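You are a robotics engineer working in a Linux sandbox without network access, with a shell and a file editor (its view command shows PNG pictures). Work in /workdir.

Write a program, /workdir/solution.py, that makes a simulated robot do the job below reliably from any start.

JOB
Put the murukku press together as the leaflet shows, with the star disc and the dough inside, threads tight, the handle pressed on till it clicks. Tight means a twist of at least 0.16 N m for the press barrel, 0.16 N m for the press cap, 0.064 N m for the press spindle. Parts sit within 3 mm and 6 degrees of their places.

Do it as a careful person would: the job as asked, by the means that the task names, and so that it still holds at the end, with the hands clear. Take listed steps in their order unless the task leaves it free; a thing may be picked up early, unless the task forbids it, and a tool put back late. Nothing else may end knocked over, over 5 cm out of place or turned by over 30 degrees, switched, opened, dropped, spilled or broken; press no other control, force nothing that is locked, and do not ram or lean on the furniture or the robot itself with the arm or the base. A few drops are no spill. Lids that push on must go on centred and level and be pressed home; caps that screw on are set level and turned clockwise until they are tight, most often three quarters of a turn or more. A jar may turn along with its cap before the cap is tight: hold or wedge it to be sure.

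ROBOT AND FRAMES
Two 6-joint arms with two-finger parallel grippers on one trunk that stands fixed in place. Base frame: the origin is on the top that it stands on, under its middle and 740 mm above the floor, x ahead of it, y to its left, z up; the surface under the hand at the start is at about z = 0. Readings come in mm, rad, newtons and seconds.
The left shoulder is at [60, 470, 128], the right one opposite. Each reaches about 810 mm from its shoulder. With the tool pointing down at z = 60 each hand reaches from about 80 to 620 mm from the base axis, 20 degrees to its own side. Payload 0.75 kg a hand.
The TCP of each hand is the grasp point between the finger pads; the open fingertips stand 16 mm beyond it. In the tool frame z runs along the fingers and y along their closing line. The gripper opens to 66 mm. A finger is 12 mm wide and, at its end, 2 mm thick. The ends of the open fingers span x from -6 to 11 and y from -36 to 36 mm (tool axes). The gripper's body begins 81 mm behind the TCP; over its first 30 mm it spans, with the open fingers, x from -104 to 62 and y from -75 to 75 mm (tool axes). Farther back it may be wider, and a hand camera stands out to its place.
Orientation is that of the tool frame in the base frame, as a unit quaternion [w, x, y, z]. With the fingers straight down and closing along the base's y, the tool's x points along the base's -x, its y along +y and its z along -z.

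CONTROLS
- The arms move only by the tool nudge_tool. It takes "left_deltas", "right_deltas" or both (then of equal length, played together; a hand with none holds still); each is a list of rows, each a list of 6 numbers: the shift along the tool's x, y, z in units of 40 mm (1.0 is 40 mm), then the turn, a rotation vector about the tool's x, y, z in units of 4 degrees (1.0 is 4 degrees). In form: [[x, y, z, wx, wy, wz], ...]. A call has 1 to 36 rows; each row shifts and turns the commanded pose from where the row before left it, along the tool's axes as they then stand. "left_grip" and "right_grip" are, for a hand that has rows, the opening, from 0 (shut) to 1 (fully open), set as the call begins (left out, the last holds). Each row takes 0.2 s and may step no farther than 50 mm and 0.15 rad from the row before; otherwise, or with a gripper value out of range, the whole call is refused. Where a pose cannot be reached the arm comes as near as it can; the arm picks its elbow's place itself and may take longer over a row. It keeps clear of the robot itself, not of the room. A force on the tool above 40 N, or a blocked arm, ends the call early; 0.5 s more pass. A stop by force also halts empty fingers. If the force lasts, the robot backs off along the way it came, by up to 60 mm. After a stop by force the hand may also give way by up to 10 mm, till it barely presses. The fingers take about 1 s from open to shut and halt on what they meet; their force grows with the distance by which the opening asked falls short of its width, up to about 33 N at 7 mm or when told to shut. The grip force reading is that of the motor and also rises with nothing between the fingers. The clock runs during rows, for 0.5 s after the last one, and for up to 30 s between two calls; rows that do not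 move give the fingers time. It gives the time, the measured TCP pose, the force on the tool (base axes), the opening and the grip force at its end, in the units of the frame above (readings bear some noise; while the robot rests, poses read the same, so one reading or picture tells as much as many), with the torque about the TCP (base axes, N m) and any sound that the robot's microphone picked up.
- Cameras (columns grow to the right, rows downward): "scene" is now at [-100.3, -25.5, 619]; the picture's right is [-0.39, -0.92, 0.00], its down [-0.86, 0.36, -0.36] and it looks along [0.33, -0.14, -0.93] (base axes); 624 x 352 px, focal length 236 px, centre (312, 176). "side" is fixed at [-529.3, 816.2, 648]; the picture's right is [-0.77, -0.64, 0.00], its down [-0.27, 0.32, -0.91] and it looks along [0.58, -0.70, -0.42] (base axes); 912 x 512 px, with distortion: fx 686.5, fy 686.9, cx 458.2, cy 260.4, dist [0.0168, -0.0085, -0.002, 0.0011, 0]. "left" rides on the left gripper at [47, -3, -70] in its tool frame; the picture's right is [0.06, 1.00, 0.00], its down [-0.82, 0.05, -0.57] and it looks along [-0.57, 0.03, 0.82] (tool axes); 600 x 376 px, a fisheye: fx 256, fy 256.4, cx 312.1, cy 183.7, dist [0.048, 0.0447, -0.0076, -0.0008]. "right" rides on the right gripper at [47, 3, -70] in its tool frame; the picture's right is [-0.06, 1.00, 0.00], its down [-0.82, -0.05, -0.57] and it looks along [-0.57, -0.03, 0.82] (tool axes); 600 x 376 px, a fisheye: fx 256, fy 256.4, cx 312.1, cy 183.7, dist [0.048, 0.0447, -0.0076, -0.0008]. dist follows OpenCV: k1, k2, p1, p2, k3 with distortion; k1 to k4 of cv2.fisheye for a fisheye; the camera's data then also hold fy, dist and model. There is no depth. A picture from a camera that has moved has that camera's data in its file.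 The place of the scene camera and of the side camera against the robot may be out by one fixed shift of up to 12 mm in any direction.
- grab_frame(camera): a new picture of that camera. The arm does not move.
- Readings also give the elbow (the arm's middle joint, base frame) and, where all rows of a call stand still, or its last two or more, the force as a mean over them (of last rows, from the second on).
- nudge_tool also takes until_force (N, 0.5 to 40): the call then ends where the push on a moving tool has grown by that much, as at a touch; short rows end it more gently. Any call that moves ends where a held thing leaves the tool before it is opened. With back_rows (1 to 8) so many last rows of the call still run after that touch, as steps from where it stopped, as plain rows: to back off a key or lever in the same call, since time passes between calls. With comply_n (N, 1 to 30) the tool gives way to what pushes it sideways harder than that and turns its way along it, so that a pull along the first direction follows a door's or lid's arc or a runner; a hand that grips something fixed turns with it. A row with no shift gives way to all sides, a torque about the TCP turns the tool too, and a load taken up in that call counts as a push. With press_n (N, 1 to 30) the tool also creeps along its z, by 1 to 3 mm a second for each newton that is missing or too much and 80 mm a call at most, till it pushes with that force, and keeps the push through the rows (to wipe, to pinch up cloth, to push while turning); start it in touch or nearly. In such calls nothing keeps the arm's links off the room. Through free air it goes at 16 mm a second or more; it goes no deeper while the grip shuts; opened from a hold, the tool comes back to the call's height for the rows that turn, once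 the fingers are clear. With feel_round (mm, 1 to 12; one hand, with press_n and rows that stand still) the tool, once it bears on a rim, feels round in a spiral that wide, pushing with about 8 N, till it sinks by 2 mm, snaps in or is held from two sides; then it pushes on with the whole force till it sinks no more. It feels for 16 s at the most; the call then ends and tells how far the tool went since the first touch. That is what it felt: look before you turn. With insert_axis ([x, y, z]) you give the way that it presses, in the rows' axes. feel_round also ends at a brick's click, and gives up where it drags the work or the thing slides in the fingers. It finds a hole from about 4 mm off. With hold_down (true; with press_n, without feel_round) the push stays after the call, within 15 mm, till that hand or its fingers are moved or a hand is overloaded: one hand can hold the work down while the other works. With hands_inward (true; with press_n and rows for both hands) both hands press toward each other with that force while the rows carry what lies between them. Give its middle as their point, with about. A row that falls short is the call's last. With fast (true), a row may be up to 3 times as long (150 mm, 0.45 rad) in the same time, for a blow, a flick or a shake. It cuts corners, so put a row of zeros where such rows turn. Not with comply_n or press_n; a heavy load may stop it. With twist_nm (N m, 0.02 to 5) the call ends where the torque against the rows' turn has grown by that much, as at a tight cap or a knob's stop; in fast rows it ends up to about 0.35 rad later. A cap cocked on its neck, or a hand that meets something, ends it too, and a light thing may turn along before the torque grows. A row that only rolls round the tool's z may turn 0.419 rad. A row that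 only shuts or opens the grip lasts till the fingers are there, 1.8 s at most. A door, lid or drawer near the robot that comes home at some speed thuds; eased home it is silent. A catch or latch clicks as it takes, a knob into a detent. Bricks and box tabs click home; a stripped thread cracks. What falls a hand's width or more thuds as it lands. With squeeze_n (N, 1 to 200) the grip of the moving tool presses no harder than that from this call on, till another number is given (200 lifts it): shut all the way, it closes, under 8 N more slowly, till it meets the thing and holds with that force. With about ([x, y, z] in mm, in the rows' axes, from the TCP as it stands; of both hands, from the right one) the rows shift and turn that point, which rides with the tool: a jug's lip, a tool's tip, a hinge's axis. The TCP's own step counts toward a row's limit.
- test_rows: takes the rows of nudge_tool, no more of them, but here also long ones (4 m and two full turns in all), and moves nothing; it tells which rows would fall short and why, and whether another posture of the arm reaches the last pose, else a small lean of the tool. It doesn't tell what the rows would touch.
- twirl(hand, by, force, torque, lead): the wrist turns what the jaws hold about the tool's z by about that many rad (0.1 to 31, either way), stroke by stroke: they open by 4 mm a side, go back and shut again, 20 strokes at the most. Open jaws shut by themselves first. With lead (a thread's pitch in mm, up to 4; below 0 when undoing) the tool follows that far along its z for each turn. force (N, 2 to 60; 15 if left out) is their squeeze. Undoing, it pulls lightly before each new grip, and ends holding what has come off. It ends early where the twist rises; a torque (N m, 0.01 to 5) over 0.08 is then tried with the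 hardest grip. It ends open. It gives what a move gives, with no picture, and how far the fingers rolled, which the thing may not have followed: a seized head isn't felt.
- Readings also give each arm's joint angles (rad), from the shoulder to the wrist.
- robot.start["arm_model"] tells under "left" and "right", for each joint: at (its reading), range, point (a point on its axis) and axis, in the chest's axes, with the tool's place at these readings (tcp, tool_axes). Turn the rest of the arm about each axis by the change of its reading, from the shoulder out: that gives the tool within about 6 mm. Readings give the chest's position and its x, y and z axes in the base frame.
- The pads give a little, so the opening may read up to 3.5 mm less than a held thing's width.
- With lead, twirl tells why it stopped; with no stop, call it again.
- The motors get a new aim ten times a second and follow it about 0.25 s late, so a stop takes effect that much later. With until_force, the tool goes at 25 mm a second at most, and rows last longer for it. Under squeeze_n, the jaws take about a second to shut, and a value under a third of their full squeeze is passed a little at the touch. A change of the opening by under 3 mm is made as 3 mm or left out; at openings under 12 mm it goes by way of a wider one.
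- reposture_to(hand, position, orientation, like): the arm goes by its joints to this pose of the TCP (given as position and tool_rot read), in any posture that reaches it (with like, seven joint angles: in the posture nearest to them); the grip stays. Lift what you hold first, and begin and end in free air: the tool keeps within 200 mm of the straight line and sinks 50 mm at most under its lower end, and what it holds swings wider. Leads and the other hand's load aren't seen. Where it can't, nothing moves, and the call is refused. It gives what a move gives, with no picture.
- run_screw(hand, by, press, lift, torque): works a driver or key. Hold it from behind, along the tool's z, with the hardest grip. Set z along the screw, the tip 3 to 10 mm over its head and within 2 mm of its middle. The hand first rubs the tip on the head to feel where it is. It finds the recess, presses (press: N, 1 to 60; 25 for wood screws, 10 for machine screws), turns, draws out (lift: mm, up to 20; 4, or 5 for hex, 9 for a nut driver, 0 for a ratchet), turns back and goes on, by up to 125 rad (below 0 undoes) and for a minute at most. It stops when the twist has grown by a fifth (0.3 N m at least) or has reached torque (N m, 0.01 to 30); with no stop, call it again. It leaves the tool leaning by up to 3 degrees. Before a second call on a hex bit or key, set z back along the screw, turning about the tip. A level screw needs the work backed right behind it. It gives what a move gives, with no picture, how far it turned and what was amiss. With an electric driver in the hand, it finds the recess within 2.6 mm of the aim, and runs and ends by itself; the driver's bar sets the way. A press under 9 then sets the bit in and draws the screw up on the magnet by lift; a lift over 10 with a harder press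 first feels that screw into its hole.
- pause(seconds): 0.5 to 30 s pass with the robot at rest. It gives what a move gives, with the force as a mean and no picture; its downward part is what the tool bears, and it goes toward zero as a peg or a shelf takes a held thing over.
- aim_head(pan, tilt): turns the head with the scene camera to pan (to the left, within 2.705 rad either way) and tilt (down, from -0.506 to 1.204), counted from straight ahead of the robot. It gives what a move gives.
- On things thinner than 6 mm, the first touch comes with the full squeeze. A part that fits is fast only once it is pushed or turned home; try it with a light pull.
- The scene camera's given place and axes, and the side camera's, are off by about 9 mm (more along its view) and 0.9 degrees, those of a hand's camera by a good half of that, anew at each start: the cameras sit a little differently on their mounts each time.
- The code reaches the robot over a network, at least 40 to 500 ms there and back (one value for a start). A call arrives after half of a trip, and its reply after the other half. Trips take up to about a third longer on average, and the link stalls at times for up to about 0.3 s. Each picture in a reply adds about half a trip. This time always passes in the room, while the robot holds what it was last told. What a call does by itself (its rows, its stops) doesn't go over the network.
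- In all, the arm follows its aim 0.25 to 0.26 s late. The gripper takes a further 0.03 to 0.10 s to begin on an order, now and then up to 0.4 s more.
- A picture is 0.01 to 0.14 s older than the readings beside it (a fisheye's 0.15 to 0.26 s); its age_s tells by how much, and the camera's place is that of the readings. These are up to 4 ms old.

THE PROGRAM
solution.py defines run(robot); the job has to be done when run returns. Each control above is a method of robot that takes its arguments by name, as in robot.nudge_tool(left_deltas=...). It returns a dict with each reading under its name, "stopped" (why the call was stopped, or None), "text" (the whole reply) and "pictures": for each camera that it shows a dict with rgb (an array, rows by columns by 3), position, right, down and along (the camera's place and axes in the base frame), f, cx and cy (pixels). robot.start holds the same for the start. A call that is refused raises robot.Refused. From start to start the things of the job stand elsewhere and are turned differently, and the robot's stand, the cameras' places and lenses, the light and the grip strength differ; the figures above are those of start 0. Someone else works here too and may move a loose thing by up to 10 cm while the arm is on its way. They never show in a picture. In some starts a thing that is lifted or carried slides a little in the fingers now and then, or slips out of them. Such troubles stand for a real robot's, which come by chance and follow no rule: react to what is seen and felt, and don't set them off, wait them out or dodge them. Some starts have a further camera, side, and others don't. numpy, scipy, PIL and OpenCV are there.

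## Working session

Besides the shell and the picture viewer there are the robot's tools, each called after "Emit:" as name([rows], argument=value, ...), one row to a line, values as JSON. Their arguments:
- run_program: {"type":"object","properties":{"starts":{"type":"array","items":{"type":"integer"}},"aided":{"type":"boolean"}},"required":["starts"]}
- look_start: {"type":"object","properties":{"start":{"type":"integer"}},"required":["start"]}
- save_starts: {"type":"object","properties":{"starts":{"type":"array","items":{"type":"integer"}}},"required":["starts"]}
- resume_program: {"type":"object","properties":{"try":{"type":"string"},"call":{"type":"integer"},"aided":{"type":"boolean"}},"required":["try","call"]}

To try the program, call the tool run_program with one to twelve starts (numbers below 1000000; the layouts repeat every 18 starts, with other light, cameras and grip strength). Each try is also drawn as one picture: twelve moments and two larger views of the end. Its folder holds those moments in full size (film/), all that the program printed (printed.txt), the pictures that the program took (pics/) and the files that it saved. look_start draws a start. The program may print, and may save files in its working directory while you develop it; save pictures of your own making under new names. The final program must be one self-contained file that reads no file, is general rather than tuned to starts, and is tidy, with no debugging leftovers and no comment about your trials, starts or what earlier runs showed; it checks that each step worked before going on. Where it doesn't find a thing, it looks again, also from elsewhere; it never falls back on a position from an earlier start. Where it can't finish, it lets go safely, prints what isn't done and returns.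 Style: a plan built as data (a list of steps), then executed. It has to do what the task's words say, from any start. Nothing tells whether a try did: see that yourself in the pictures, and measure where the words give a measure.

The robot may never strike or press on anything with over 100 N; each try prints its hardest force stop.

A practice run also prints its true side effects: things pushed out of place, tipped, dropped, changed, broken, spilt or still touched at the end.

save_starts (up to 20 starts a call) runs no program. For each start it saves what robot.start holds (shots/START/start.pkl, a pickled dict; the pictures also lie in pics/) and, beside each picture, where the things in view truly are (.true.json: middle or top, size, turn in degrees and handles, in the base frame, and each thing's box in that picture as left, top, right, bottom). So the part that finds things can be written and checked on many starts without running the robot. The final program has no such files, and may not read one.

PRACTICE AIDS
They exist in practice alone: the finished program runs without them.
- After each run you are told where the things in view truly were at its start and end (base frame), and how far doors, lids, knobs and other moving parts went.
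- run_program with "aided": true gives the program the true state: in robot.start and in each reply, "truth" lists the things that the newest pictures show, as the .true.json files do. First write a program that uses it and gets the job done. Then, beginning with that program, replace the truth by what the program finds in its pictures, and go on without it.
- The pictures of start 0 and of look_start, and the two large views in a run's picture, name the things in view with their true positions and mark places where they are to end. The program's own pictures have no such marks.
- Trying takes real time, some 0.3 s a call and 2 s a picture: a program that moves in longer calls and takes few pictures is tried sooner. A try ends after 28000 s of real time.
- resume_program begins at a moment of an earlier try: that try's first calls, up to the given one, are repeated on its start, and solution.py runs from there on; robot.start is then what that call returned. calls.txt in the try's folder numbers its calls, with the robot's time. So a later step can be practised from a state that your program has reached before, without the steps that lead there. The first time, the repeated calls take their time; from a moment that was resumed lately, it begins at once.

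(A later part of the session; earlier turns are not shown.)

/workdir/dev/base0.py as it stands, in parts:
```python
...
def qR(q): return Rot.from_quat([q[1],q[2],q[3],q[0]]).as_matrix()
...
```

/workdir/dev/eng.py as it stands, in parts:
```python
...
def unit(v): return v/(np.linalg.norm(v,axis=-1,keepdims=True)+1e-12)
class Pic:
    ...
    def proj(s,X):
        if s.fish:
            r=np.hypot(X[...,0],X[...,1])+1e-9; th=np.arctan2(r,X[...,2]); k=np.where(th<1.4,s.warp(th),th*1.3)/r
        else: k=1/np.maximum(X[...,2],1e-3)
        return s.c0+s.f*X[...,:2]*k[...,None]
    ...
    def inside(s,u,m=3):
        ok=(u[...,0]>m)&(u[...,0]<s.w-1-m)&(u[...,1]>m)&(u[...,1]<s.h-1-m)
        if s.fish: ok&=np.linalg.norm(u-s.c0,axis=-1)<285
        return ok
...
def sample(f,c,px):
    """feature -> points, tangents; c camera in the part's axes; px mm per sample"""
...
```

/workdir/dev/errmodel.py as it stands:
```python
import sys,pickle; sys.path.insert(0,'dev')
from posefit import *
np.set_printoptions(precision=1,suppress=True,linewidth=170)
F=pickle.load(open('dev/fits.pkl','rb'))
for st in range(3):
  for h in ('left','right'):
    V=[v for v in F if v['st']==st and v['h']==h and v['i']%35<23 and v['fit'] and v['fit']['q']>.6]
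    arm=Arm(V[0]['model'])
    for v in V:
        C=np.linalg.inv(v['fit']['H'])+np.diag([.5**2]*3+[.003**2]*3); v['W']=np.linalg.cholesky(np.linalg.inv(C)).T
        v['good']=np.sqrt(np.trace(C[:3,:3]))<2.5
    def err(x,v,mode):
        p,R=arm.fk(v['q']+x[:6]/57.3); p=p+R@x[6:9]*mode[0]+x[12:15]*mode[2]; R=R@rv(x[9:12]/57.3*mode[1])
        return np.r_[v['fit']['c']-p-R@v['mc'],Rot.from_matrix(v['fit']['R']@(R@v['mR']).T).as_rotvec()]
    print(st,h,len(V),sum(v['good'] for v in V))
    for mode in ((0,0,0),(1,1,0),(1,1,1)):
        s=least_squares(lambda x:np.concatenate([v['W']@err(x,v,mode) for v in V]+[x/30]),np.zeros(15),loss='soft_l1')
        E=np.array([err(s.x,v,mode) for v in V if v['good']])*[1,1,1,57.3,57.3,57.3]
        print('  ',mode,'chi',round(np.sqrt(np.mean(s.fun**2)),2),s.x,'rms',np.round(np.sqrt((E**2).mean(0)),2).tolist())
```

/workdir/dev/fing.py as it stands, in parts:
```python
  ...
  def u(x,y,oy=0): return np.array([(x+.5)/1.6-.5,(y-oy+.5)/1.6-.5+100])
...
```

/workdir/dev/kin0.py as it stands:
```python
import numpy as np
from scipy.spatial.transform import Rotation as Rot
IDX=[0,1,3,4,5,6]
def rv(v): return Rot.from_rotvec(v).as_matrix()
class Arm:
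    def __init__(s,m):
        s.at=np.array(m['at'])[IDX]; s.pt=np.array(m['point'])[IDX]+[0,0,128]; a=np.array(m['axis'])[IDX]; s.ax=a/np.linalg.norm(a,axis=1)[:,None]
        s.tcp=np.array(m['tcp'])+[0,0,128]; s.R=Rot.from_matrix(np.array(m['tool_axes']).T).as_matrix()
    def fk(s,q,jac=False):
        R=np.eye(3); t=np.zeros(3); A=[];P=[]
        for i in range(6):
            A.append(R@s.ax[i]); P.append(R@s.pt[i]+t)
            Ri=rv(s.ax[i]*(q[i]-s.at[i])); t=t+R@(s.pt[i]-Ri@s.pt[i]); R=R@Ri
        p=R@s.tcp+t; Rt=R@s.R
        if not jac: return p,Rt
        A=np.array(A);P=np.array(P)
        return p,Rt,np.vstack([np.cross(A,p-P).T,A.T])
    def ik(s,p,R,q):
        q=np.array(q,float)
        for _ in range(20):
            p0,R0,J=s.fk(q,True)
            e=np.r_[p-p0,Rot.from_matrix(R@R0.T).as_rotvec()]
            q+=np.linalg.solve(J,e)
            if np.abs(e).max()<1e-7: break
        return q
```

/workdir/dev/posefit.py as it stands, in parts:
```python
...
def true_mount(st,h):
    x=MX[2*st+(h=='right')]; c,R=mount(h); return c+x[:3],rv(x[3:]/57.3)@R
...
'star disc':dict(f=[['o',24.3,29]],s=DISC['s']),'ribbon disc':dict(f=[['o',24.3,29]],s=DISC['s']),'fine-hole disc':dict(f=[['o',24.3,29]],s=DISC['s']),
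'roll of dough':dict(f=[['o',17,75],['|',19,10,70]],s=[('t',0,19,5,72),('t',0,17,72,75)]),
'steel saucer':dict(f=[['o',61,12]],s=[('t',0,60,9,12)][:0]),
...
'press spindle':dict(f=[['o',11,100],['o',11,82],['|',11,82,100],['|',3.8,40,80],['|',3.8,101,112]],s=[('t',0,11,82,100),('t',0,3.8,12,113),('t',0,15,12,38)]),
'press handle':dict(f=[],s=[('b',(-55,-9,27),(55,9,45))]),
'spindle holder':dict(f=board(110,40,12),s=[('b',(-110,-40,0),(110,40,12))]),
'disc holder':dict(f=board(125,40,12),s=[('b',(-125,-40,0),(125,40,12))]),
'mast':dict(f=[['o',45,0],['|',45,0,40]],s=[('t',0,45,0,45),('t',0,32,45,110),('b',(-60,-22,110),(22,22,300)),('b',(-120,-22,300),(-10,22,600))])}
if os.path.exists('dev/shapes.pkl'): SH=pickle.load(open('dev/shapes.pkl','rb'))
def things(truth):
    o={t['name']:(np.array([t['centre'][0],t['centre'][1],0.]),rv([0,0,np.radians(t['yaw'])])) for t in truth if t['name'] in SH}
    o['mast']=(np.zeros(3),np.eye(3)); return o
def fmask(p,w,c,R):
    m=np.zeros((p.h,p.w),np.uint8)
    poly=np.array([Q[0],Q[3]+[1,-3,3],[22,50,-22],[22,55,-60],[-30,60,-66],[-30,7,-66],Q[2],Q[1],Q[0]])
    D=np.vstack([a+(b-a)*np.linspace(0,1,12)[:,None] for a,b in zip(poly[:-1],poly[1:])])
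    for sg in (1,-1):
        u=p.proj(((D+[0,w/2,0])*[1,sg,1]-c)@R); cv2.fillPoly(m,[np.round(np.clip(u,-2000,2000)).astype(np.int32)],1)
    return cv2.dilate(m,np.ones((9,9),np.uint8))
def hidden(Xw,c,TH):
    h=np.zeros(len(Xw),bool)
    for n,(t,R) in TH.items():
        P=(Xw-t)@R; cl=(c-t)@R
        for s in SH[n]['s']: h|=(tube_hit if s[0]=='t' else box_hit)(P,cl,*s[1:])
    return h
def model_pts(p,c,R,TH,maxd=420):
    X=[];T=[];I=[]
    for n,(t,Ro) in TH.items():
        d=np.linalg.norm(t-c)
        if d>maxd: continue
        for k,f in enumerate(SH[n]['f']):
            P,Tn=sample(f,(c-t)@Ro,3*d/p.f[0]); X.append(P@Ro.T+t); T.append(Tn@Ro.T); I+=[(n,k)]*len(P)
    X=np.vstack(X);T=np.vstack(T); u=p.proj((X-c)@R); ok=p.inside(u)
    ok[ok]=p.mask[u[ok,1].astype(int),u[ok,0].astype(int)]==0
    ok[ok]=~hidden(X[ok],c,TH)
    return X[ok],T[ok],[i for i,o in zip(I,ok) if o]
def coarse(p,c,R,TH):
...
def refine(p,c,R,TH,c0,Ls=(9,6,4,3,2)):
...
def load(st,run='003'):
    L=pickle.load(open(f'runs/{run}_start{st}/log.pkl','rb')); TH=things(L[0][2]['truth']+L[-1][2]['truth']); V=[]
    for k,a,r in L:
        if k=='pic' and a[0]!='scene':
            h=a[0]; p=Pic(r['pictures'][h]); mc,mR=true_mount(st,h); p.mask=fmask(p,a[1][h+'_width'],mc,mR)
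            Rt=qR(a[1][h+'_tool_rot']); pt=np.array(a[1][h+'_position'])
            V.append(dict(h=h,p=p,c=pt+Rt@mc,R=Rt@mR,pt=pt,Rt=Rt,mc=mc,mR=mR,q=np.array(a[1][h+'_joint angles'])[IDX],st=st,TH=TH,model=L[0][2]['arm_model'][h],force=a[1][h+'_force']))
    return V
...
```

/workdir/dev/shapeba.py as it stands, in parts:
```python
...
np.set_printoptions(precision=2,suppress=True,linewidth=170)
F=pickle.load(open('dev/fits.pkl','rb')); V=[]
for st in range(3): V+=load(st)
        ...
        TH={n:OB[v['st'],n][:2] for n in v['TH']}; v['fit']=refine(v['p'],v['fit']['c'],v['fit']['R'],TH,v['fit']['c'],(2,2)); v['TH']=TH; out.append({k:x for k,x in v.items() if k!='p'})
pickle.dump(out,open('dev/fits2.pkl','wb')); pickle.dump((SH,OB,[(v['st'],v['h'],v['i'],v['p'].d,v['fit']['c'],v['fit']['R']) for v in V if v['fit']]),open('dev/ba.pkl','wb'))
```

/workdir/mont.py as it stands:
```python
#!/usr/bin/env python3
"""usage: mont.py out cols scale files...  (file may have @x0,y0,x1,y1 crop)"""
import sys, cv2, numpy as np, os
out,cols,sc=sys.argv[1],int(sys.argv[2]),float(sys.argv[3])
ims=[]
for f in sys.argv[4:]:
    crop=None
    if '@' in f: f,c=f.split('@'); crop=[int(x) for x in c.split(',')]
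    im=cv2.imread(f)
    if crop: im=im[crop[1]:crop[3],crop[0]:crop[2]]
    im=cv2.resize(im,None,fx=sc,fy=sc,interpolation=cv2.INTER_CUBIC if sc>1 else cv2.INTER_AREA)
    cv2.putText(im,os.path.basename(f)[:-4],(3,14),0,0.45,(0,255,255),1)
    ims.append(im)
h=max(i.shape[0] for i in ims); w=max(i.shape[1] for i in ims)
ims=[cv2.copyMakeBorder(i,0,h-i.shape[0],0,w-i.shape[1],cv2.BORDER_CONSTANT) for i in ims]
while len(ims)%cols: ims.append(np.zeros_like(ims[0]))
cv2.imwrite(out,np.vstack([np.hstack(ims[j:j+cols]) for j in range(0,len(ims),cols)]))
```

```bash
cd /workdir && sed -i 's/    X=\[\];T=\[\];I=\[\]$/    X=[np.zeros((0,3))];T=[np.zeros((0,3))];I=[]/' dev/posefit.py && time python3 dev/shapeba.py && sed -i 's/fits.pkl/fits2.pkl/' dev/errmodel.py && python3 dev/errmodel.py
```

```text
disc holder - [ 125.     40.     11.08 -125.     40.     11.08] 746 inl 0.98 med|r| 0.12 b 33
disc holder - [-125.     40.     11.08 -125.    -40.     11.08] 120 inl 1.00 med|r| 0.08 b 39
disc holder - [-125.    -40.     11.08  125.    -40.     11.08] 267 inl 0.94 med|r| 0.15 b 36
disc holder - [125.   -40.    11.08 125.    40.    11.08] 49 inl 0.90 med|r| 0.24 b 34
disc holder - [ 125   40    0 -125   40    0] 482 inl 0.65 med|r| 0.27 b 15
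disc holder - [-125  -40    0  125  -40    0] 65 inl 0.95 med|r| 0.27 b 37
fine-hole disc o [24.7  28.32] 800 inl 0.99 med|r| 0.12 b 29
mast o [49.89  0.  ] 268 inl 0.85 med|r| 0.14 b 8
mast | [50.02  0.   40.  ] 68 inl 0.90 med|r| 0.23 b 9
mast o [49.63 43.46] 296 inl 0.81 med|r| 0.26 b 10
press barrel o [ 22.72 104.11] 955 inl 0.95 med|r| 0.10 b 33
press barrel o [25.18  0.  ] 1109 inl 0.77 med|r| 0.29 b 5
press barrel | [25.02 15.   90.  ] 989 inl 0.67 med|r| 0.40 b 7
press cap o [28.37 15.37] 768 inl 0.90 med|r| 0.14 b 48
press cap o [28.69  0.  ] 469 inl 0.38 med|r| 1.02 b 17
press cap o [10.03 25.99] 429 inl 0.85 med|r| 0.15 b 18
press cap o [ 6.95 26.15] 303 inl 0.96 med|r| 0.16 b 51
press cap | [28.27  0.   15.  ] 50 inl 0.66 med|r| 0.34 b 47
press foot ring o [30.09 15.02] 1436 inl 0.97 med|r| 0.08 b 46
press foot ring o [29.61  0.  ] 356 inl 0.76 med|r| 0.25 b 11
press foot ring o [17.54  3.14] 1126 inl 0.97 med|r| 0.14 b 44
press foot ring o [30.09 15.03] 1450 inl 0.97 med|r| 0.08 b 46
press foot ring | [29.92  0.   16.  ] 118 inl 0.84 med|r| 0.23 b 41
press piston o [20.98 17.59] 989 inl 0.97 med|r| 0.10 b 41
press piston | [20.95  0.   18.  ] 105 inl 0.94 med|r| 0.14 b 38
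press spindle | [ 3.81 40.   80.  ] 281 inl 0.90 med|r| 0.20 b 19
press spindle | [  3.9 101.  112. ] 122 inl 0.78 med|r| 0.23 b 16
ribbon disc o [24.54 27.42] 820 inl 0.92 med|r| 0.18 b 20
spindle holder - [ 110.     40.      9.19 -110.     40.      9.19] 179 inl 0.88 med|r| 0.17 b 28
spindle holder - [-110.     40.      9.19 -110.    -40.      9.19] 145 inl 0.94 med|r| 0.12 b 36
spindle holder - [-110.    -40.      9.19  110.    -40.      9.19] 487 inl 0.81 med|r| 0.12 b 32
spindle holder - [ 110   40    0 -110   40    0] 124 inl 0.80 med|r| 0.25 b 26
spindle holder - [-110   40    0 -110  -40    0] 85 inl 0.89 med|r| 0.14 b 35
spindle holder - [-110  -40    0  110  -40    0] 442 inl 0.95 med|r| 0.09 b 32
star disc o [24.61 27.64] 1095 inl 1.00 med|r| 0.13 b 31
steel saucer o [61.22 11.98] 1762 inl 0.99 med|r| 0.08 b 36
0 left 22 19
   (0, 0, 0) chi 1.39 [-1.5 -1.2  1.   4.9 -0.8 -1.5  0.   0.   0.   0.   0.   0.   0.   0.   0. ] rms [1.18, 1.22, 1.82, 0.29, 0.24, 0.06]
   (1, 1, 0) chi 1.22 [-1.5 -1.1  0.9  4.9 -0.8 -0.7  0.5  0.1 -0.1  0.1 -0.3  0.7  0.   0.   0. ] rms [1.15, 1.29, 1.56, 0.26, 0.14, 0.07]
   (1, 1, 1) chi 0.58 [-1.5 -0.3  0.2  4.9 -0.8 -0.7 -0.2  0.1 -0.3  0.1 -0.2  0.7 -1.9  4.7 -0.4] rms [0.52, 1.18, 0.73, 0.25, 0.13, 0.07]
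0 right 22 9
   (0, 0, 0) chi 0.91 [-0.4  0.3  0.   1.4 -0.1  2.   0.   0.   0.   0.   0.   0.   0.   0.   0. ] rms [1.52, 1.78, 1.12, 0.31, 0.33, 0.12]
   (1, 1, 0) chi 0.85 [-0.3  0.2 -0.2  1.3  0.3  1.1  0.1 -0.1  1.6 -0.2 -0.2  1.1  0.   0.   0. ] rms [1.44, 1.51, 0.98, 0.2, 0.34, 0.1]
   (1, 1, 1) chi 0.8 [-0.2  0.3 -0.7  1.4  0.7  1.1  0.  -0.  -0.5 -0.2 -0.2  1.1  0.8 -0.8 -4.8] rms [1.29, 1.31, 0.92, 0.2, 0.31, 0.11]
1 left 23 16
   (0, 0, 0) chi 1.72 [ 1.2  0.2  0.6 -0.3 -2.1 -0.9  0.   0.   0.   0.   0.   0.   0.   0.   0. ] rms [2.91, 1.46, 0.78, 0.26, 0.47, 0.17]
   (1, 1, 0) chi 1.61 [ 1.1  0.3  0.7 -0.2 -2.2 -0.5 -0.2 -0.9 -1.7 -0.1 -0.4  0.5  0.   0.   0. ] rms [2.71, 1.48, 0.69, 0.32, 0.48, 0.19]
   (1, 1, 1) chi 0.94 [ 0.1  0.5 -0.1 -0.5 -1.8 -1.  -0.7 -0.1 -0.3  0.  -0.1  1.  -8.6  0.4 -2. ] rms [1.19, 0.8, 0.5, 0.21, 0.32, 0.15]
1 right 23 15
   (0, 0, 0) chi 1.0 [ 1.2  0.6 -0.4 -2.2 -0.7  0.9  0.   0.   0.   0.   0.   0.   0.   0.   0. ] rms [1.23, 1.49, 0.7, 0.35, 0.3, 0.13]
   (1, 1, 0) chi 0.94 [ 1.1  0.5 -0.5 -2.3 -0.4  0.4 -0.7  0.2  1.7 -0.1 -0.   0.4  0.   0.   0. ] rms [1.22, 1.5, 0.72, 0.33, 0.31, 0.12]
   (1, 1, 1) chi 0.79 [ 0.8  0.4 -0.6 -2.5 -0.1  0.3 -0.1 -0.   0.7 -0.2 -0.2  0.3 -2.7  2.5 -1.7] rms [1.0, 1.29, 0.7, 0.32, 0.31, 0.12]
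2 left 20 16
   (0, 0, 0) chi 1.03 [-0.3 -0.4  0.3  1.9 -0.5 -2.5  0.   0.   0.   0.   0.   0.   0.   0.   0. ] rms [1.56, 1.6, 1.09, 0.3, 0.34, 0.17]
   (1, 1, 0) chi 0.92 [-0.3 -0.2 -0.3  1.8  0.2 -1.2  1.1  0.   2.6  0.1 -0.3  1.2  0.   0.   0. ] rms [1.63, 1.46, 0.99, 0.28, 0.32, 0.15]
   (1, 1, 1) chi 0.86 [-0.5 -0.1 -0.7  1.7  0.3 -1.3  0.8  0.1  1.1  0.2 -0.2  1.3 -2.4  0.7 -2.8] rms [1.62, 1.49, 0.97, 0.29, 0.35, 0.14]
2 right 18 8
   (0, 0, 0) chi 1.75 [-1.9  0.4 -0.3  1.5  2.6  0.2  0.   0.   0.   0.   0.   0.   0.   0.   0. ] rms [3.61, 3.07, 2.94, 0.55, 0.56, 0.19]
   (1, 1, 0) chi 1.57 [-1.8  0.1 -0.1  1.4  2.6  0.2 -1.3 -1.5  0.4 -0.3 -0.1  0.2  0.   0.   0. ] rms [2.63, 3.26, 2.84, 0.6, 0.48, 0.18]
   (1, 1, 1) chi 1.01 [-0.3  0.2 -0.   1.7  2.4  0.9 -0.7  0.7  0.8 -0.1 -0.   0.9 11.5 -4.1  0.6] rms [1.35, 1.67, 2.64, 0.46, 0.37, 0.19]
real	0m10.801s
user	0m10.717s
sys	0m0.758s
```

```bash
cd /workdir && cat > dev/prof.py <<'EOF'
import sys,pickle; sys.path.insert(0,'dev')
from posefit import *
SH,OB,V=pickle.load(open('dev/ba.pkl','rb'))
def view(n,half,z0,z1,sc,along=False,rank=0,emax=45):
    C=[]
    for st,h,i,d,c,R in V:
        t,Ro=OB[st,n][:2]; m=t+[0,0,(z0+z1)/2]; D=c-m; dist=np.linalg.norm(D); el=np.degrees(np.arcsin(D[2]/dist)); p=Pic.__new__(Pic); 
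        if el>emax: continue
        a=Ro[:,0] if along else unit(np.cross([0,0,1],D))
        C.append((dist/np.cos(np.radians(el))/(abs(np.cross(a,unit(D*[1,1,0]))[2])+.01)**2,d,c,R,t,a,st,h,el))
    C.sort(key=lambda x:x[0]); k=0
    for _,d,c,R,t,a,st,h,el in C:
        p=Pic(d); x,z=np.meshgrid(np.arange(-half,half,1/sc),np.arange(z1,z0,-1/sc)); u=p.proj((t+x[...,None]*a+z[...,None]*[0,0,1]-c)@R)
        m=fmask(p,66,*true_mount(st,h))
        if p.inside(u).mean()<.9 or p.at(m,u).mean()>.1: continue
        if k<rank: k+=1; continue
        im=cv2.remap(p.rgb[...,::-1].copy(),u[...,0].astype(np.float32),u[...,1].astype(np.float32),cv2.INTER_CUBIC)
        for zz in range(int(np.ceil(z0/10))*10,z1,10):
            y=int((z1-zz)*sc); cv2.putText(im,str(zz),(0,y),0,.4,(0,255,0),1)
            for xx in range(-(half//10)*10,half,5): cv2.circle(im,(int((xx+half)*sc),y),1 if xx%10==0 else 0,(0,255,0),-1)
        cv2.putText(im,'el %d'%el,(30,12),0,.4,(0,255,255),1)
        return im
def row(ims):
    h=max(i.shape[0] for i in ims); return np.hstack([cv2.copyMakeBorder(i,0,h-i.shape[0],0,4,0) for i in ims])
a=row([view('press spindle',20,20,120,6),view('press barrel',35,-10,125,4.5),view('roll of dough',30,0,90,5),view('press handle',62,0,55,5,True,emax=60)])
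b=row([view('press foot ring',68,-10,45,5,True,emax=55),view('press piston',28,-15,45,5),view('press cap',38,-20,45,5,emax=55)])
w=max(a.shape[1],b.shape[1]); cv2.imwrite('v/a.png',np.vstack([cv2.copyMakeBorder(i,0,0,0,w-i.shape[1],0) for i in (a,b)]))
EOF
python3 dev/prof.py
```

```text
(no output)
```

View /workdir/v/a.png

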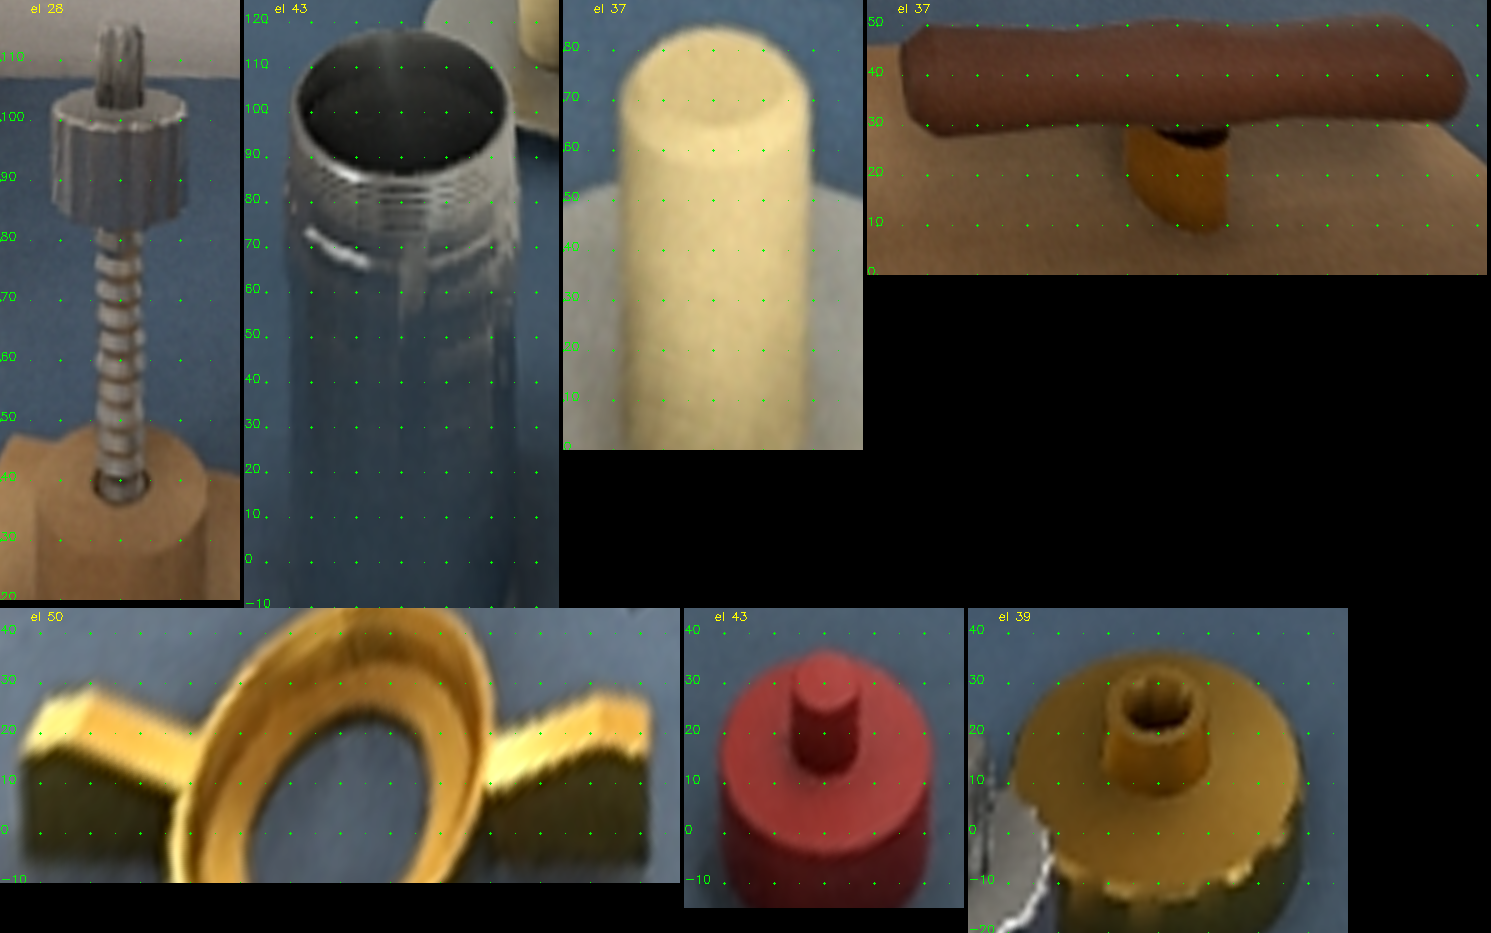

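```bash
cd /workdir && cat > /tmp/a.py <<'EOF'
import sys,pickle; sys.path.insert(0,'dev')
from kin0 import *; from base0 import qR
np.set_printoptions(precision=2,suppress=True,linewidth=150)
for st in (0,1,2):
  L=pickle.load(open(f'runs/003_start{st}/log.pkl','rb'))
  S=L[0][2]
  for h in ('left','right'):
    arm=Arm(S['arm_model'][h]); E=[];T=[];Qs=[]
    for k,a,r in L[1:]:
        if k in('go','rep') and a[0]==h:
            q=np.array(r[h+'_joint angles'])[IDX]; q=arm.ik(np.array(r[h+'_position']),qR(r[h+'_tool_rot']),q); p,R,J=arm.fk(q,True)
            e=q-arm.ik(a[1],a[2],q)
            if abs(e).max()<.05: E.append(e); T.append(J.T@np.r_[np.array(r[h+'_force'])/1000,r[h+'_torque']]); Qs.append(p)
    E=np.array(E);T=np.array(T); o=[]
    for j in range(6):
        A=np.c_[E[:,j],np.ones(len(E))]; x=np.linalg.lstsq(A,T[:,j],rcond=None)[0]; o.append('K%5.1f e0 %5.1f sd %.1f|'%(x[0],-x[1]/x[0]*1000,np.std(T[:,j]-A@x)/abs(x[0])*1000))
    print(st,h[0],' '.join(o))
print(S['arm_model']['right']['point'])
EOF
python3 /tmp/a.py; ./mont.py v/a.png 3 2.2 shots/10/pics/000_side.png@640,0,912,290 shots/0/pics/000_side.png@340,20,580,230 shots/3/pics/000_side.png@380,0,700,230
```

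```text
0 l K  7.9 e0   0.8 sd 19.5| K -1.1 e0 115.2 sd 263.3| K 68.4 e0   9.0 sd 6.3| K  6.8 e0   2.5 sd 16.6| K-26.1 e0  -3.3 sd 16.4| K  3.2 e0  -1.5 sd 7.4|
0 r K 14.5 e0   3.0 sd 12.9| K -6.1 e0  27.0 sd 35.8| K 67.6 e0   8.1 sd 6.3| K -2.7 e0  -9.2 sd 41.3| K-36.8 e0   1.0 sd 11.5| K  2.9 e0   1.3 sd 8.4|
1 l K  9.5 e0   0.3 sd 17.9| K -5.0 e0  25.5 sd 47.9| K 66.2 e0  16.3 sd 6.5| K  3.2 e0   0.6 sd 35.5| K-18.6 e0  -5.0 sd 22.6| K  2.5 e0  -4.0 sd 10.2|
1 r K  9.1 e0  -6.5 sd 17.7| K -8.5 e0  15.2 sd 26.4| K 42.4 e0  17.7 sd 14.3| K  4.5 e0  -6.4 sd 23.7| K -6.5 e0   3.0 sd 68.7| K  2.8 e0  -4.1 sd 10.6|
2 l K  8.4 e0  -0.6 sd 20.3| K -2.1 e0  88.4 sd 128.0| K 70.0 e0  10.9 sd 6.2| K  0.6 e0  -5.6 sd 171.3| K-33.8 e0   0.6 sd 13.9| K  4.3 e0  -4.0 sd 6.2|
2 r K  8.2 e0  -2.9 sd 20.1| K -5.8 e0  31.2 sd 49.3| K 65.4 e0   7.9 sd 6.7| K -2.4 e0  -1.9 sd 48.7| K-36.1 e0   1.6 sd 11.1| K  2.9 e0  -2.9 sd 9.9|
[[60.0, -470.0, -48.0], [60.0, -470.0, 0.0], [60.0, -470.0, 0.0], [157.0, -380.9, 276.1], [304.2, -245.6, 279.9], [377.8, -177.9, 281.9], [376.2, -179.6, 177.2]]
```

View /workdir/v/a.png

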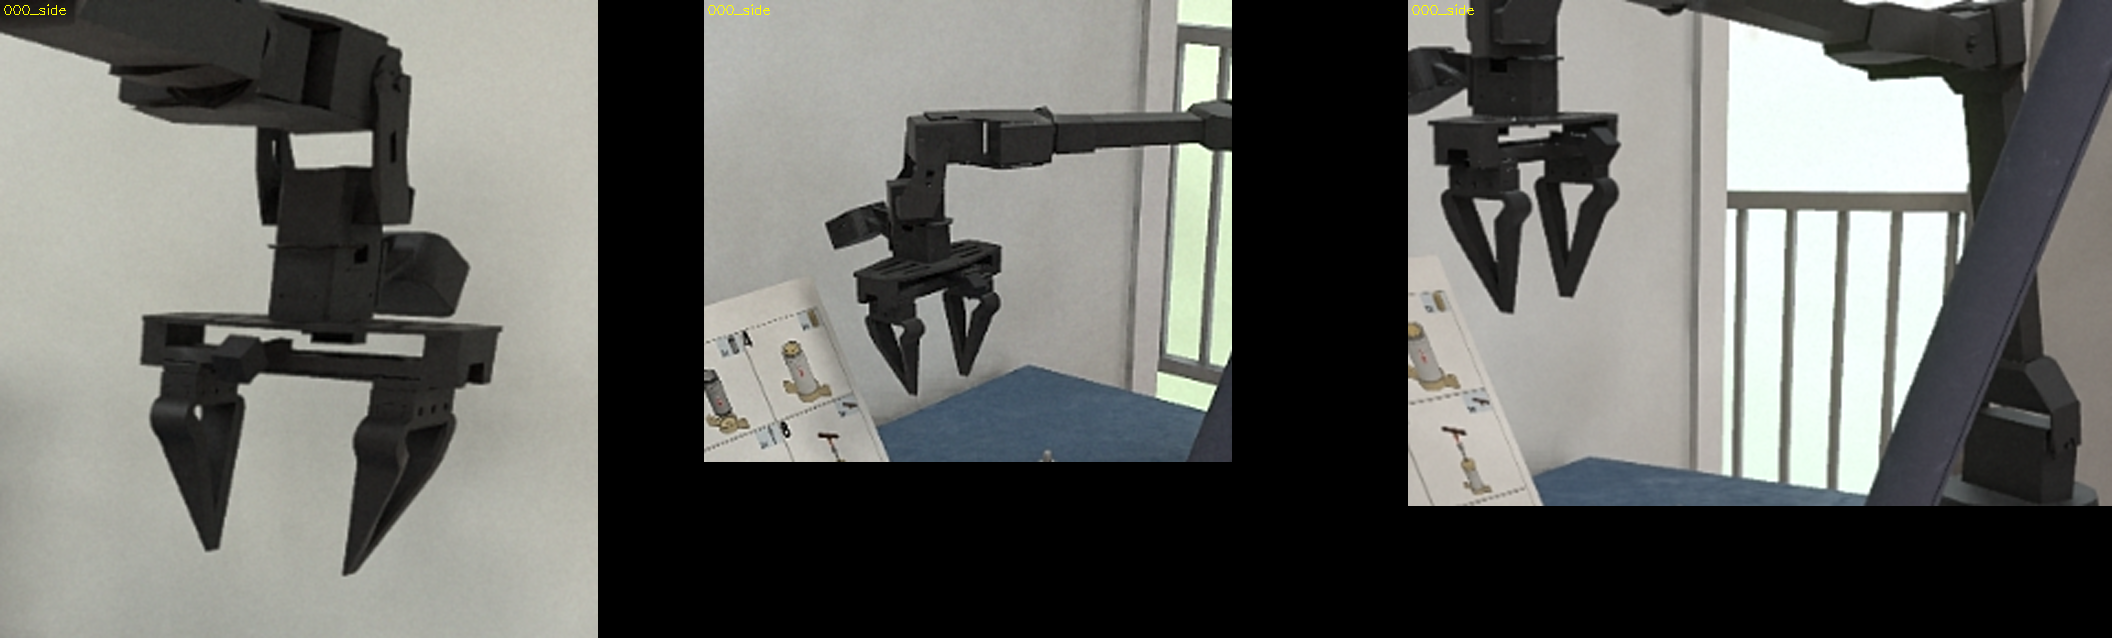

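```bash
cd /workdir && cat > /tmp/a.py <<'EOF'
import sys,pickle; sys.path.insert(0,'dev')
from kin0 import *; from base0 import qR
np.set_printoptions(precision=2,suppress=True,linewidth=150)
for st in (0,1,2):
  L=pickle.load(open(f'runs/003_start{st}/log.pkl','rb'))
  S=L[0][2]
  for h in ('left','right'):
    arm=Arm(S['arm_model'][h]); D=[]
    for k,a,r in L[1:]:
        if k in('go','rep') and a[0]==h:
            q=np.array(r[h+'_joint angles'])[IDX]; q=arm.ik(np.array(r[h+'_position']),qR(r[h+'_tool_rot']),q); p,R,J=arm.fk(q,True); J[:3]/=1000
            e=q-arm.ik(a[1],a[2],q)
            if abs(e).max()<.05: D.append((e,J,np.array(r[h+'_force']),np.array(r[h+'_torque'])))
    for name,M,sel in (('inv',lambda J:np.linalg.inv(J.T)[:3],2),('pinv',lambda J:np.linalg.pinv(J[:3].T),2),('invT',lambda J:np.linalg.inv(J.T)[3:],3)):
        A=np.vstack([np.c_[M(d[1])*d[0],M(d[1])[:,1:3]] for d in D]); b=np.concatenate([d[sel] for d in D]); x=np.linalg.lstsq(A,b,rcond=None)[0]
        print(st,h[0],name,x,'res %.3f of %.3f'%(np.std(A@x-b),np.std(b)))
EOF
python3 /tmp/a.py
```

```text
0 l inv [   7.81   28.11   32.44 -192.1   -53.36    3.42   -0.16   -0.17] res 0.947 of 1.549
0 l pinv [    14.16     26.55    106.39     42.52     64.17 -52696.91     -0.19     -0.96] res 0.915 of 1.549
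0 l invT [-1.91  0.1   1.4   3.83  0.18  2.2  -0.05 -0.06] res 0.029 of 0.033
0 r inv [  9.3   32.68  34.12  56.68 -15.59   2.16  -0.35  -0.24] res 0.840 of 1.554
0 r pinv [  22.13   28.98  109.16   16.27   56.65 6310.65   -0.31   -0.88] res 0.856 of 1.554
0 r invT [-1.1  -0.87  2.28  3.49  1.83  1.89 -0.03 -0.06] res 0.030 of 0.035
1 l inv [ 10.11  36.13  32.82 148.18 -13.69  -1.98  -0.14  -0.45] res 0.802 of 1.438
1 l pinv [    12.46     27.76     94.55      3.42     29.58 -27977.7      -0.11     -1.51] res 0.944 of 1.438
1 l invT [-2.06 -1.54  1.44  5.79  1.75  1.37 -0.05 -0.09] res 0.029 of 0.033
1 r inv [   8.01   28.18   20.65 -284.89  -25.54   -1.94    0.12   -0.18] res 1.106 of 1.497
1 r pinv [   15.97    21.93    72.49    10.98    59.33 48501.55    -0.22    -1.07] res 1.109 of 1.497
1 r invT [-0.12 -0.4   0.78  2.38  1.36  1.19 -0.03 -0.07] res 0.033 of 0.035
2 l inv [  5.35  30.68  39.59 102.77 -41.11  -0.32  -0.2   -0.31] res 0.829 of 1.640
2 l pinv [    10.48     27.77    102.95    -11.61     47.46 -95176.6      -0.19     -1.12] res 0.947 of 1.640
2 l invT [-1.41  0.13  0.95  4.38 -0.23  2.39 -0.02 -0.02] res 0.031 of 0.035
2 r inv [  7.17  21.54  37.01 109.69 -36.87  -0.31  -0.17  -0.21] res 0.857 of 1.457
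2 r pinv [    7.3     27.73    99.94   -23.41    67.29 -9855.18    -0.3     -0.75] res 0.876 of 1.457
2 r invT [-1.3   0.06  1.57  5.32 -0.8   1.68 -0.04 -0.06] res 0.029 of 0.032
```

```bash
cd /workdir && cat > dev/colours.py <<'EOF'
import sys,pickle,json,glob; sys.path.insert(0,'dev')
from posefit import *
np.set_printoptions(precision=2,suppress=True,linewidth=170)
_,OB,V=pickle.load(open('dev/ba.pkl','rb'))
o=lambda r,z:sample(['o',r,z],None,4)[0]
G={'ring':('press foot ring',np.vstack([o(22,3),o(28,14.5)])),'cap':('press cap',np.vstack([o(15,15),o(23,15)])),'star':('star disc',o(17,29)),'ribbon':('ribbon disc',o(19,29)),'fine':('fine-hole disc',o(21,29)),
'piston':('press piston',o(15,18)),'dough':('roll of dough',o(9,75)),'saucer':('steel saucer',o(48,9)),'bore':('press barrel',o(15,105)),'wood':('spindle holder',np.array([[x,y,10.] for x in range(-100,101,20) for y in(-30,30)])),
'handle':('press handle',np.array([[x,0,44.] for x in range(-45,46,10)])),'collar':('press spindle',o(7.5,101)),'table':('press foot ring',o(75,0)),'nearcap':('press cap',o(35,0)),'mast':('mast',o(46,44))}
def table(p):
    im=p.rgb[::3,::3].reshape(-1,3).astype(float)+4; l=np.log(im); k=(l[:,2]-l[:,0]>.25)&(im[:,2]>45); return np.median(l[k,0]-l[k,1]),np.median(l[k,2]-l[k,1]),np.median(l[k,1]),k.mean()
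W=[]
for st,h,i,d,c,R in V:
    p=Pic(d); p.mask=fmask(p,66,*true_mount(st,h)); W.append(('hand',p,c,R,{n:v[:2] for (s,n),v in OB.items() if s==st}))
for st in range(18):
    S=pickle.load(open(f'shots/{st}/start.pkl','rb')); T=[]
    for f in glob.glob(f'shots/{st}/pics/*.true.json'): T+=json.load(open(f))['things']
    p=Pic(S['pictures']['scene']); p.mask=np.zeros((p.h,p.w),np.uint8); TH=things(T)
    _m=model_pts.__defaults__; model_pts.__defaults__=(2000,)
    f=refine(p,p.c,coarse(p,p.c,p.R,TH),TH,p.c,(4,3,2,2)); print(st,'%.2f'%f['q'],f['c']-p.c,Rot.from_matrix(f['R']@p.R.T).as_rotvec()*57.3,np.array(table(p))); W.append(('scene',p,f['c'],f['R'],TH))
A={};TB=[]
for kind,p,c,R,TH in W:
    tb=table(p); TB.append(tb); im=cv2.GaussianBlur(p.rgb.astype(np.float32),(0,0),.6)
    for g,(n,P) in G.items():
        if n not in TH: continue
        X=P@TH[n][1].T+TH[n][0]; u=p.proj((X-c)@R); ok=p.inside(u)&(p.at(p.mask,u[:,None])[:,0]==0)&~hidden(X+[0,0,.6],c,TH)&(np.linalg.norm(X-c,axis=1)<(400 if kind=='hand' else 2000))
        if ok.any(): l=np.log(p.at(im,u[ok][:,None])[:,0]+4); A.setdefault((g,kind),[]).append(np.c_[l[:,0]-l[:,1]-tb[0],l[:,2]-l[:,1]-tb[1],l[:,1]-tb[2]])
print('table',np.percentile(np.array(TB),[0,5,50,95,100],axis=0).T)
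for k,a in sorted(A.items()):
    a=np.percentile(np.vstack(a),[3,15,50,85,97],axis=0); print('%-8s %-5s'%k,'a',a[:,0],'b',a[:,1],'L',a[:,2])
EOF
python3 dev/colours.py
```

```text
0 0.78 [ 9.09 -7.62 -9.35] [-0.2  -0.22  0.02] [-0.2   0.16  4.57  0.28]Traceback (most recent call last):
  File "/workdir/dev/colours.py", line 19, in <module>
    f=refine(p,p.c,coarse(p,p.c,p.R,TH),TH,p.c,(4,3,2,2)); print(st,'%.2f'%f['q'],f['c']-p.c,Rot.from_matrix(f['R']@p.R.T).as_rotvec()*57.3,np.array(table(p))); W.append(('scene',p,f['c'],f['R'],TH))
                                                                           ~^^^^^
TypeError: 'NoneType' object is not subscriptable
```

```bash
cd /workdir && sed -i "s/,('b',(-60,-22,110),(22,22,300)),('b',(-120,-22,300),(-10,22,600))//" dev/posefit.py && python3 dev/colours.py
```

```text
0 0.82 [10.89 -8.92 -7.01] [ 0.03 -0.09 -0.14] [-0.2   0.16  4.57  0.28]
1 0.88 [ 1.25 -7.05  5.65] [-0.25  0.19 -1.3 ] [-0.22  0.15  4.64  0.31]
2 0.90 [ 5.85  6.05 -5.41] [-0.24  0.33  0.36] [-0.17  0.1   4.84  0.21]
3 0.90 [ 4.63  2.05 11.93] [ 0.19 -0.54  0.24] [-0.18  0.17  4.5   0.38]
4 0.83 [ 0.58 -4.14  7.7 ] [-0.08  0.29  0.21] [-0.18  0.12  4.41  0.23]
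5 0.85 [-11.82  -3.95  16.69] [ 0.51 -0.44  0.07] [-0.21  0.15  4.5   0.24]
6 0.86 [-5.36  1.83  5.44] [-0.62 -0.15 -0.11] [-0.23  0.12  4.42  0.26]
7 0.90 [ 5.15  6.94 -3.77] [-0.63 -0.52 -0.09] [-0.23  0.17  4.55  0.39]
8 0.86 [-2.59 -5.03  2.73] [-0.2  -0.45 -0.79] [-0.17  0.09  4.28  0.  ]
9 0.90 [-0.31  3.62  2.74] [-0.28  0.27 -0.86] [-0.15  0.14  4.63  0.29]
10 0.89 [-9.3  -6.22 27.11] [0.56 0.83 0.01] [-0.19  0.14  4.61  0.33]
11 0.81 [-6.37 -4.37  2.7 ] [-0.66  0.54  0.19] [-0.26  0.21  4.43  0.26]
12 0.89 [-1.99 -3.11 10.11] [-0.61 -0.22  0.72] [-0.2   0.15  4.52  0.33]
13 0.84 [-0.12 -5.4  -4.66] [-0.05 -0.32  0.11] [-0.2   0.16  4.43  0.25]
14 0.88 [ 4.6  -2.09  8.67] [-0.43 -0.31 -0.19] [-0.22  0.17  4.58  0.35]
15 0.84 [ 2.12  2.25 -0.13] [ 0.61  0.21 -0.14] [-0.27  0.27  4.43  0.35]
16 0.88 [-1.28 -6.28 11.11] [-0.36 -0.06 -0.12] [-0.22  0.14  4.43  0.37]
17 0.83 [-2.13  1.31  5.01] [ 0.02 -0.13  0.3 ] [-0.17  0.13  4.71  0.2 ]
table [[-0.27 -0.23 -0.19 -0.16 -0.15]
 [ 0.09  0.09  0.15  0.18  0.27]
 [ 4.28  4.44  4.71  4.9   4.98]
 [ 0.    0.07  0.29  0.4   0.45]]
bore     hand  a [-0.03  0.07  0.2   0.24  0.26] b [-0.26 -0.23 -0.2  -0.06  0.01] L [-1.53 -1.27 -0.93 -0.46  0.  ]
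bore     scene a [-0.04  0.05  0.12  0.18  0.22] b [-0.21 -0.18 -0.12 -0.05 -0.  ] L [-1.35 -1.21 -1.04 -0.87 -0.75]
collar   hand  a [0.1  0.2  0.23 0.25 0.3 ] b [-0.3  -0.24 -0.21 -0.15 -0.08] L [-0.18  0.02  0.24  0.68  0.99]
collar   scene a [0.18 0.2  0.22 0.25 0.29] b [-0.26 -0.23 -0.2  -0.17 -0.16] L [0.09 0.18 0.3  0.39 0.51]
dough    hand  a [0.16 0.26 0.33 0.35 0.36] b [-0.55 -0.53 -0.51 -0.44 -0.21] L [0.13 0.44 0.59 0.66 0.7 ]
dough    scene a [0.28 0.33 0.34 0.35 0.4 ] b [-0.55 -0.54 -0.52 -0.5  -0.46] L [0.61 0.64 0.67 0.71 0.87]
fine     hand  a [0.17 0.19 0.22 0.23 0.25] b [-0.24 -0.21 -0.19 -0.16 -0.09] L [0.23 0.45 0.65 0.77 0.88]
fine     scene a [0.24 0.25 0.27 0.3  0.35] b [-0.3  -0.28 -0.25 -0.23 -0.21] L [0.14 0.22 0.4  0.55 0.62]
mast     hand  a [0.16 0.19 0.21 0.23 0.25] b [-0.21 -0.2  -0.19 -0.14 -0.06] L [-1.02 -0.42 -0.06  0.14  0.25]
mast     scene a [0.17 0.19 0.21 0.22 0.27] b [-0.2  -0.19 -0.17 -0.09 -0.07] L [-0.96 -0.61 -0.14  0.06  0.17]
nearcap  hand  a [-0.    0.02  0.04  0.13  0.33] b [-0.55 -0.1  -0.03 -0.01  0.01] L [-0.48 -0.26 -0.13  0.    0.18]
nearcap  scene a [-0.02 -0.    0.02  0.21  0.32] b [-0.4  -0.21 -0.01  0.01  0.02] L [-0.26 -0.18 -0.1  -0.02  0.07]
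piston   hand  a [0.83 0.92 1.06 1.19 1.31] b [-0.31 -0.27 -0.24 -0.22 -0.21] L [-0.75 -0.47 -0.28 -0.15 -0.05]
piston   scene a [1.02 1.16 1.25 1.3  1.35] b [-0.32 -0.3  -0.27 -0.25 -0.23] L [-0.74 -0.62 -0.53 -0.34 -0.12]
ribbon   hand  a [0.39 0.68 0.8  0.85 0.87] b [-0.73 -0.7  -0.67 -0.58 -0.39] L [-0.53 -0.32 -0.03  0.21  0.46]
ribbon   scene a [0.83 0.85 0.87 0.9  0.94] b [-0.84 -0.81 -0.76 -0.71 -0.69] L [-0.55 -0.47 -0.38 -0.16 -0.02]
ring     hand  a [0.17 0.32 0.46 0.56 0.68] b [-1.54 -1.19 -0.93 -0.69 -0.17] L [-0.66 -0.32  0.1   0.42  0.7 ]
ring     scene a [0.38 0.42 0.48 0.53 0.57] b [-1.16 -1.03 -0.81 -0.64 -0.56] L [-0.61 -0.42 -0.25 -0.08  0.04]
saucer   hand  a [0.22 0.23 0.25 0.29 0.32] b [-0.43 -0.35 -0.25 -0.23 -0.21] L [0.03 0.16 0.29 0.39 0.48]
saucer   scene a [0.23 0.24 0.26 0.29 0.32] b [-0.38 -0.33 -0.26 -0.23 -0.22] L [0.13 0.21 0.34 0.43 0.53]
star     hand  a [0.17 0.2  0.34 0.46 0.51] b [-1.12 -1.08 -0.92 -0.42 -0.11] L [0.05 0.36 0.63 0.8  0.92]
star     scene a [0.48 0.49 0.51 0.54 0.59] b [-1.21 -1.17 -1.13 -1.1  -1.06] L [-0.04  0.03  0.15  0.3   0.35]
table    hand  a [-0.02 -0.01  0.01  0.03  0.06] b [-0.04 -0.02 -0.01  0.    0.01] L [-0.29 -0.12  0.    0.09  0.16]
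table    scene a [-0.02 -0.01  0.01  0.03  0.08] b [-0.04 -0.02 -0.    0.01  0.02] L [-0.23 -0.12 -0.02  0.04  0.14]
```

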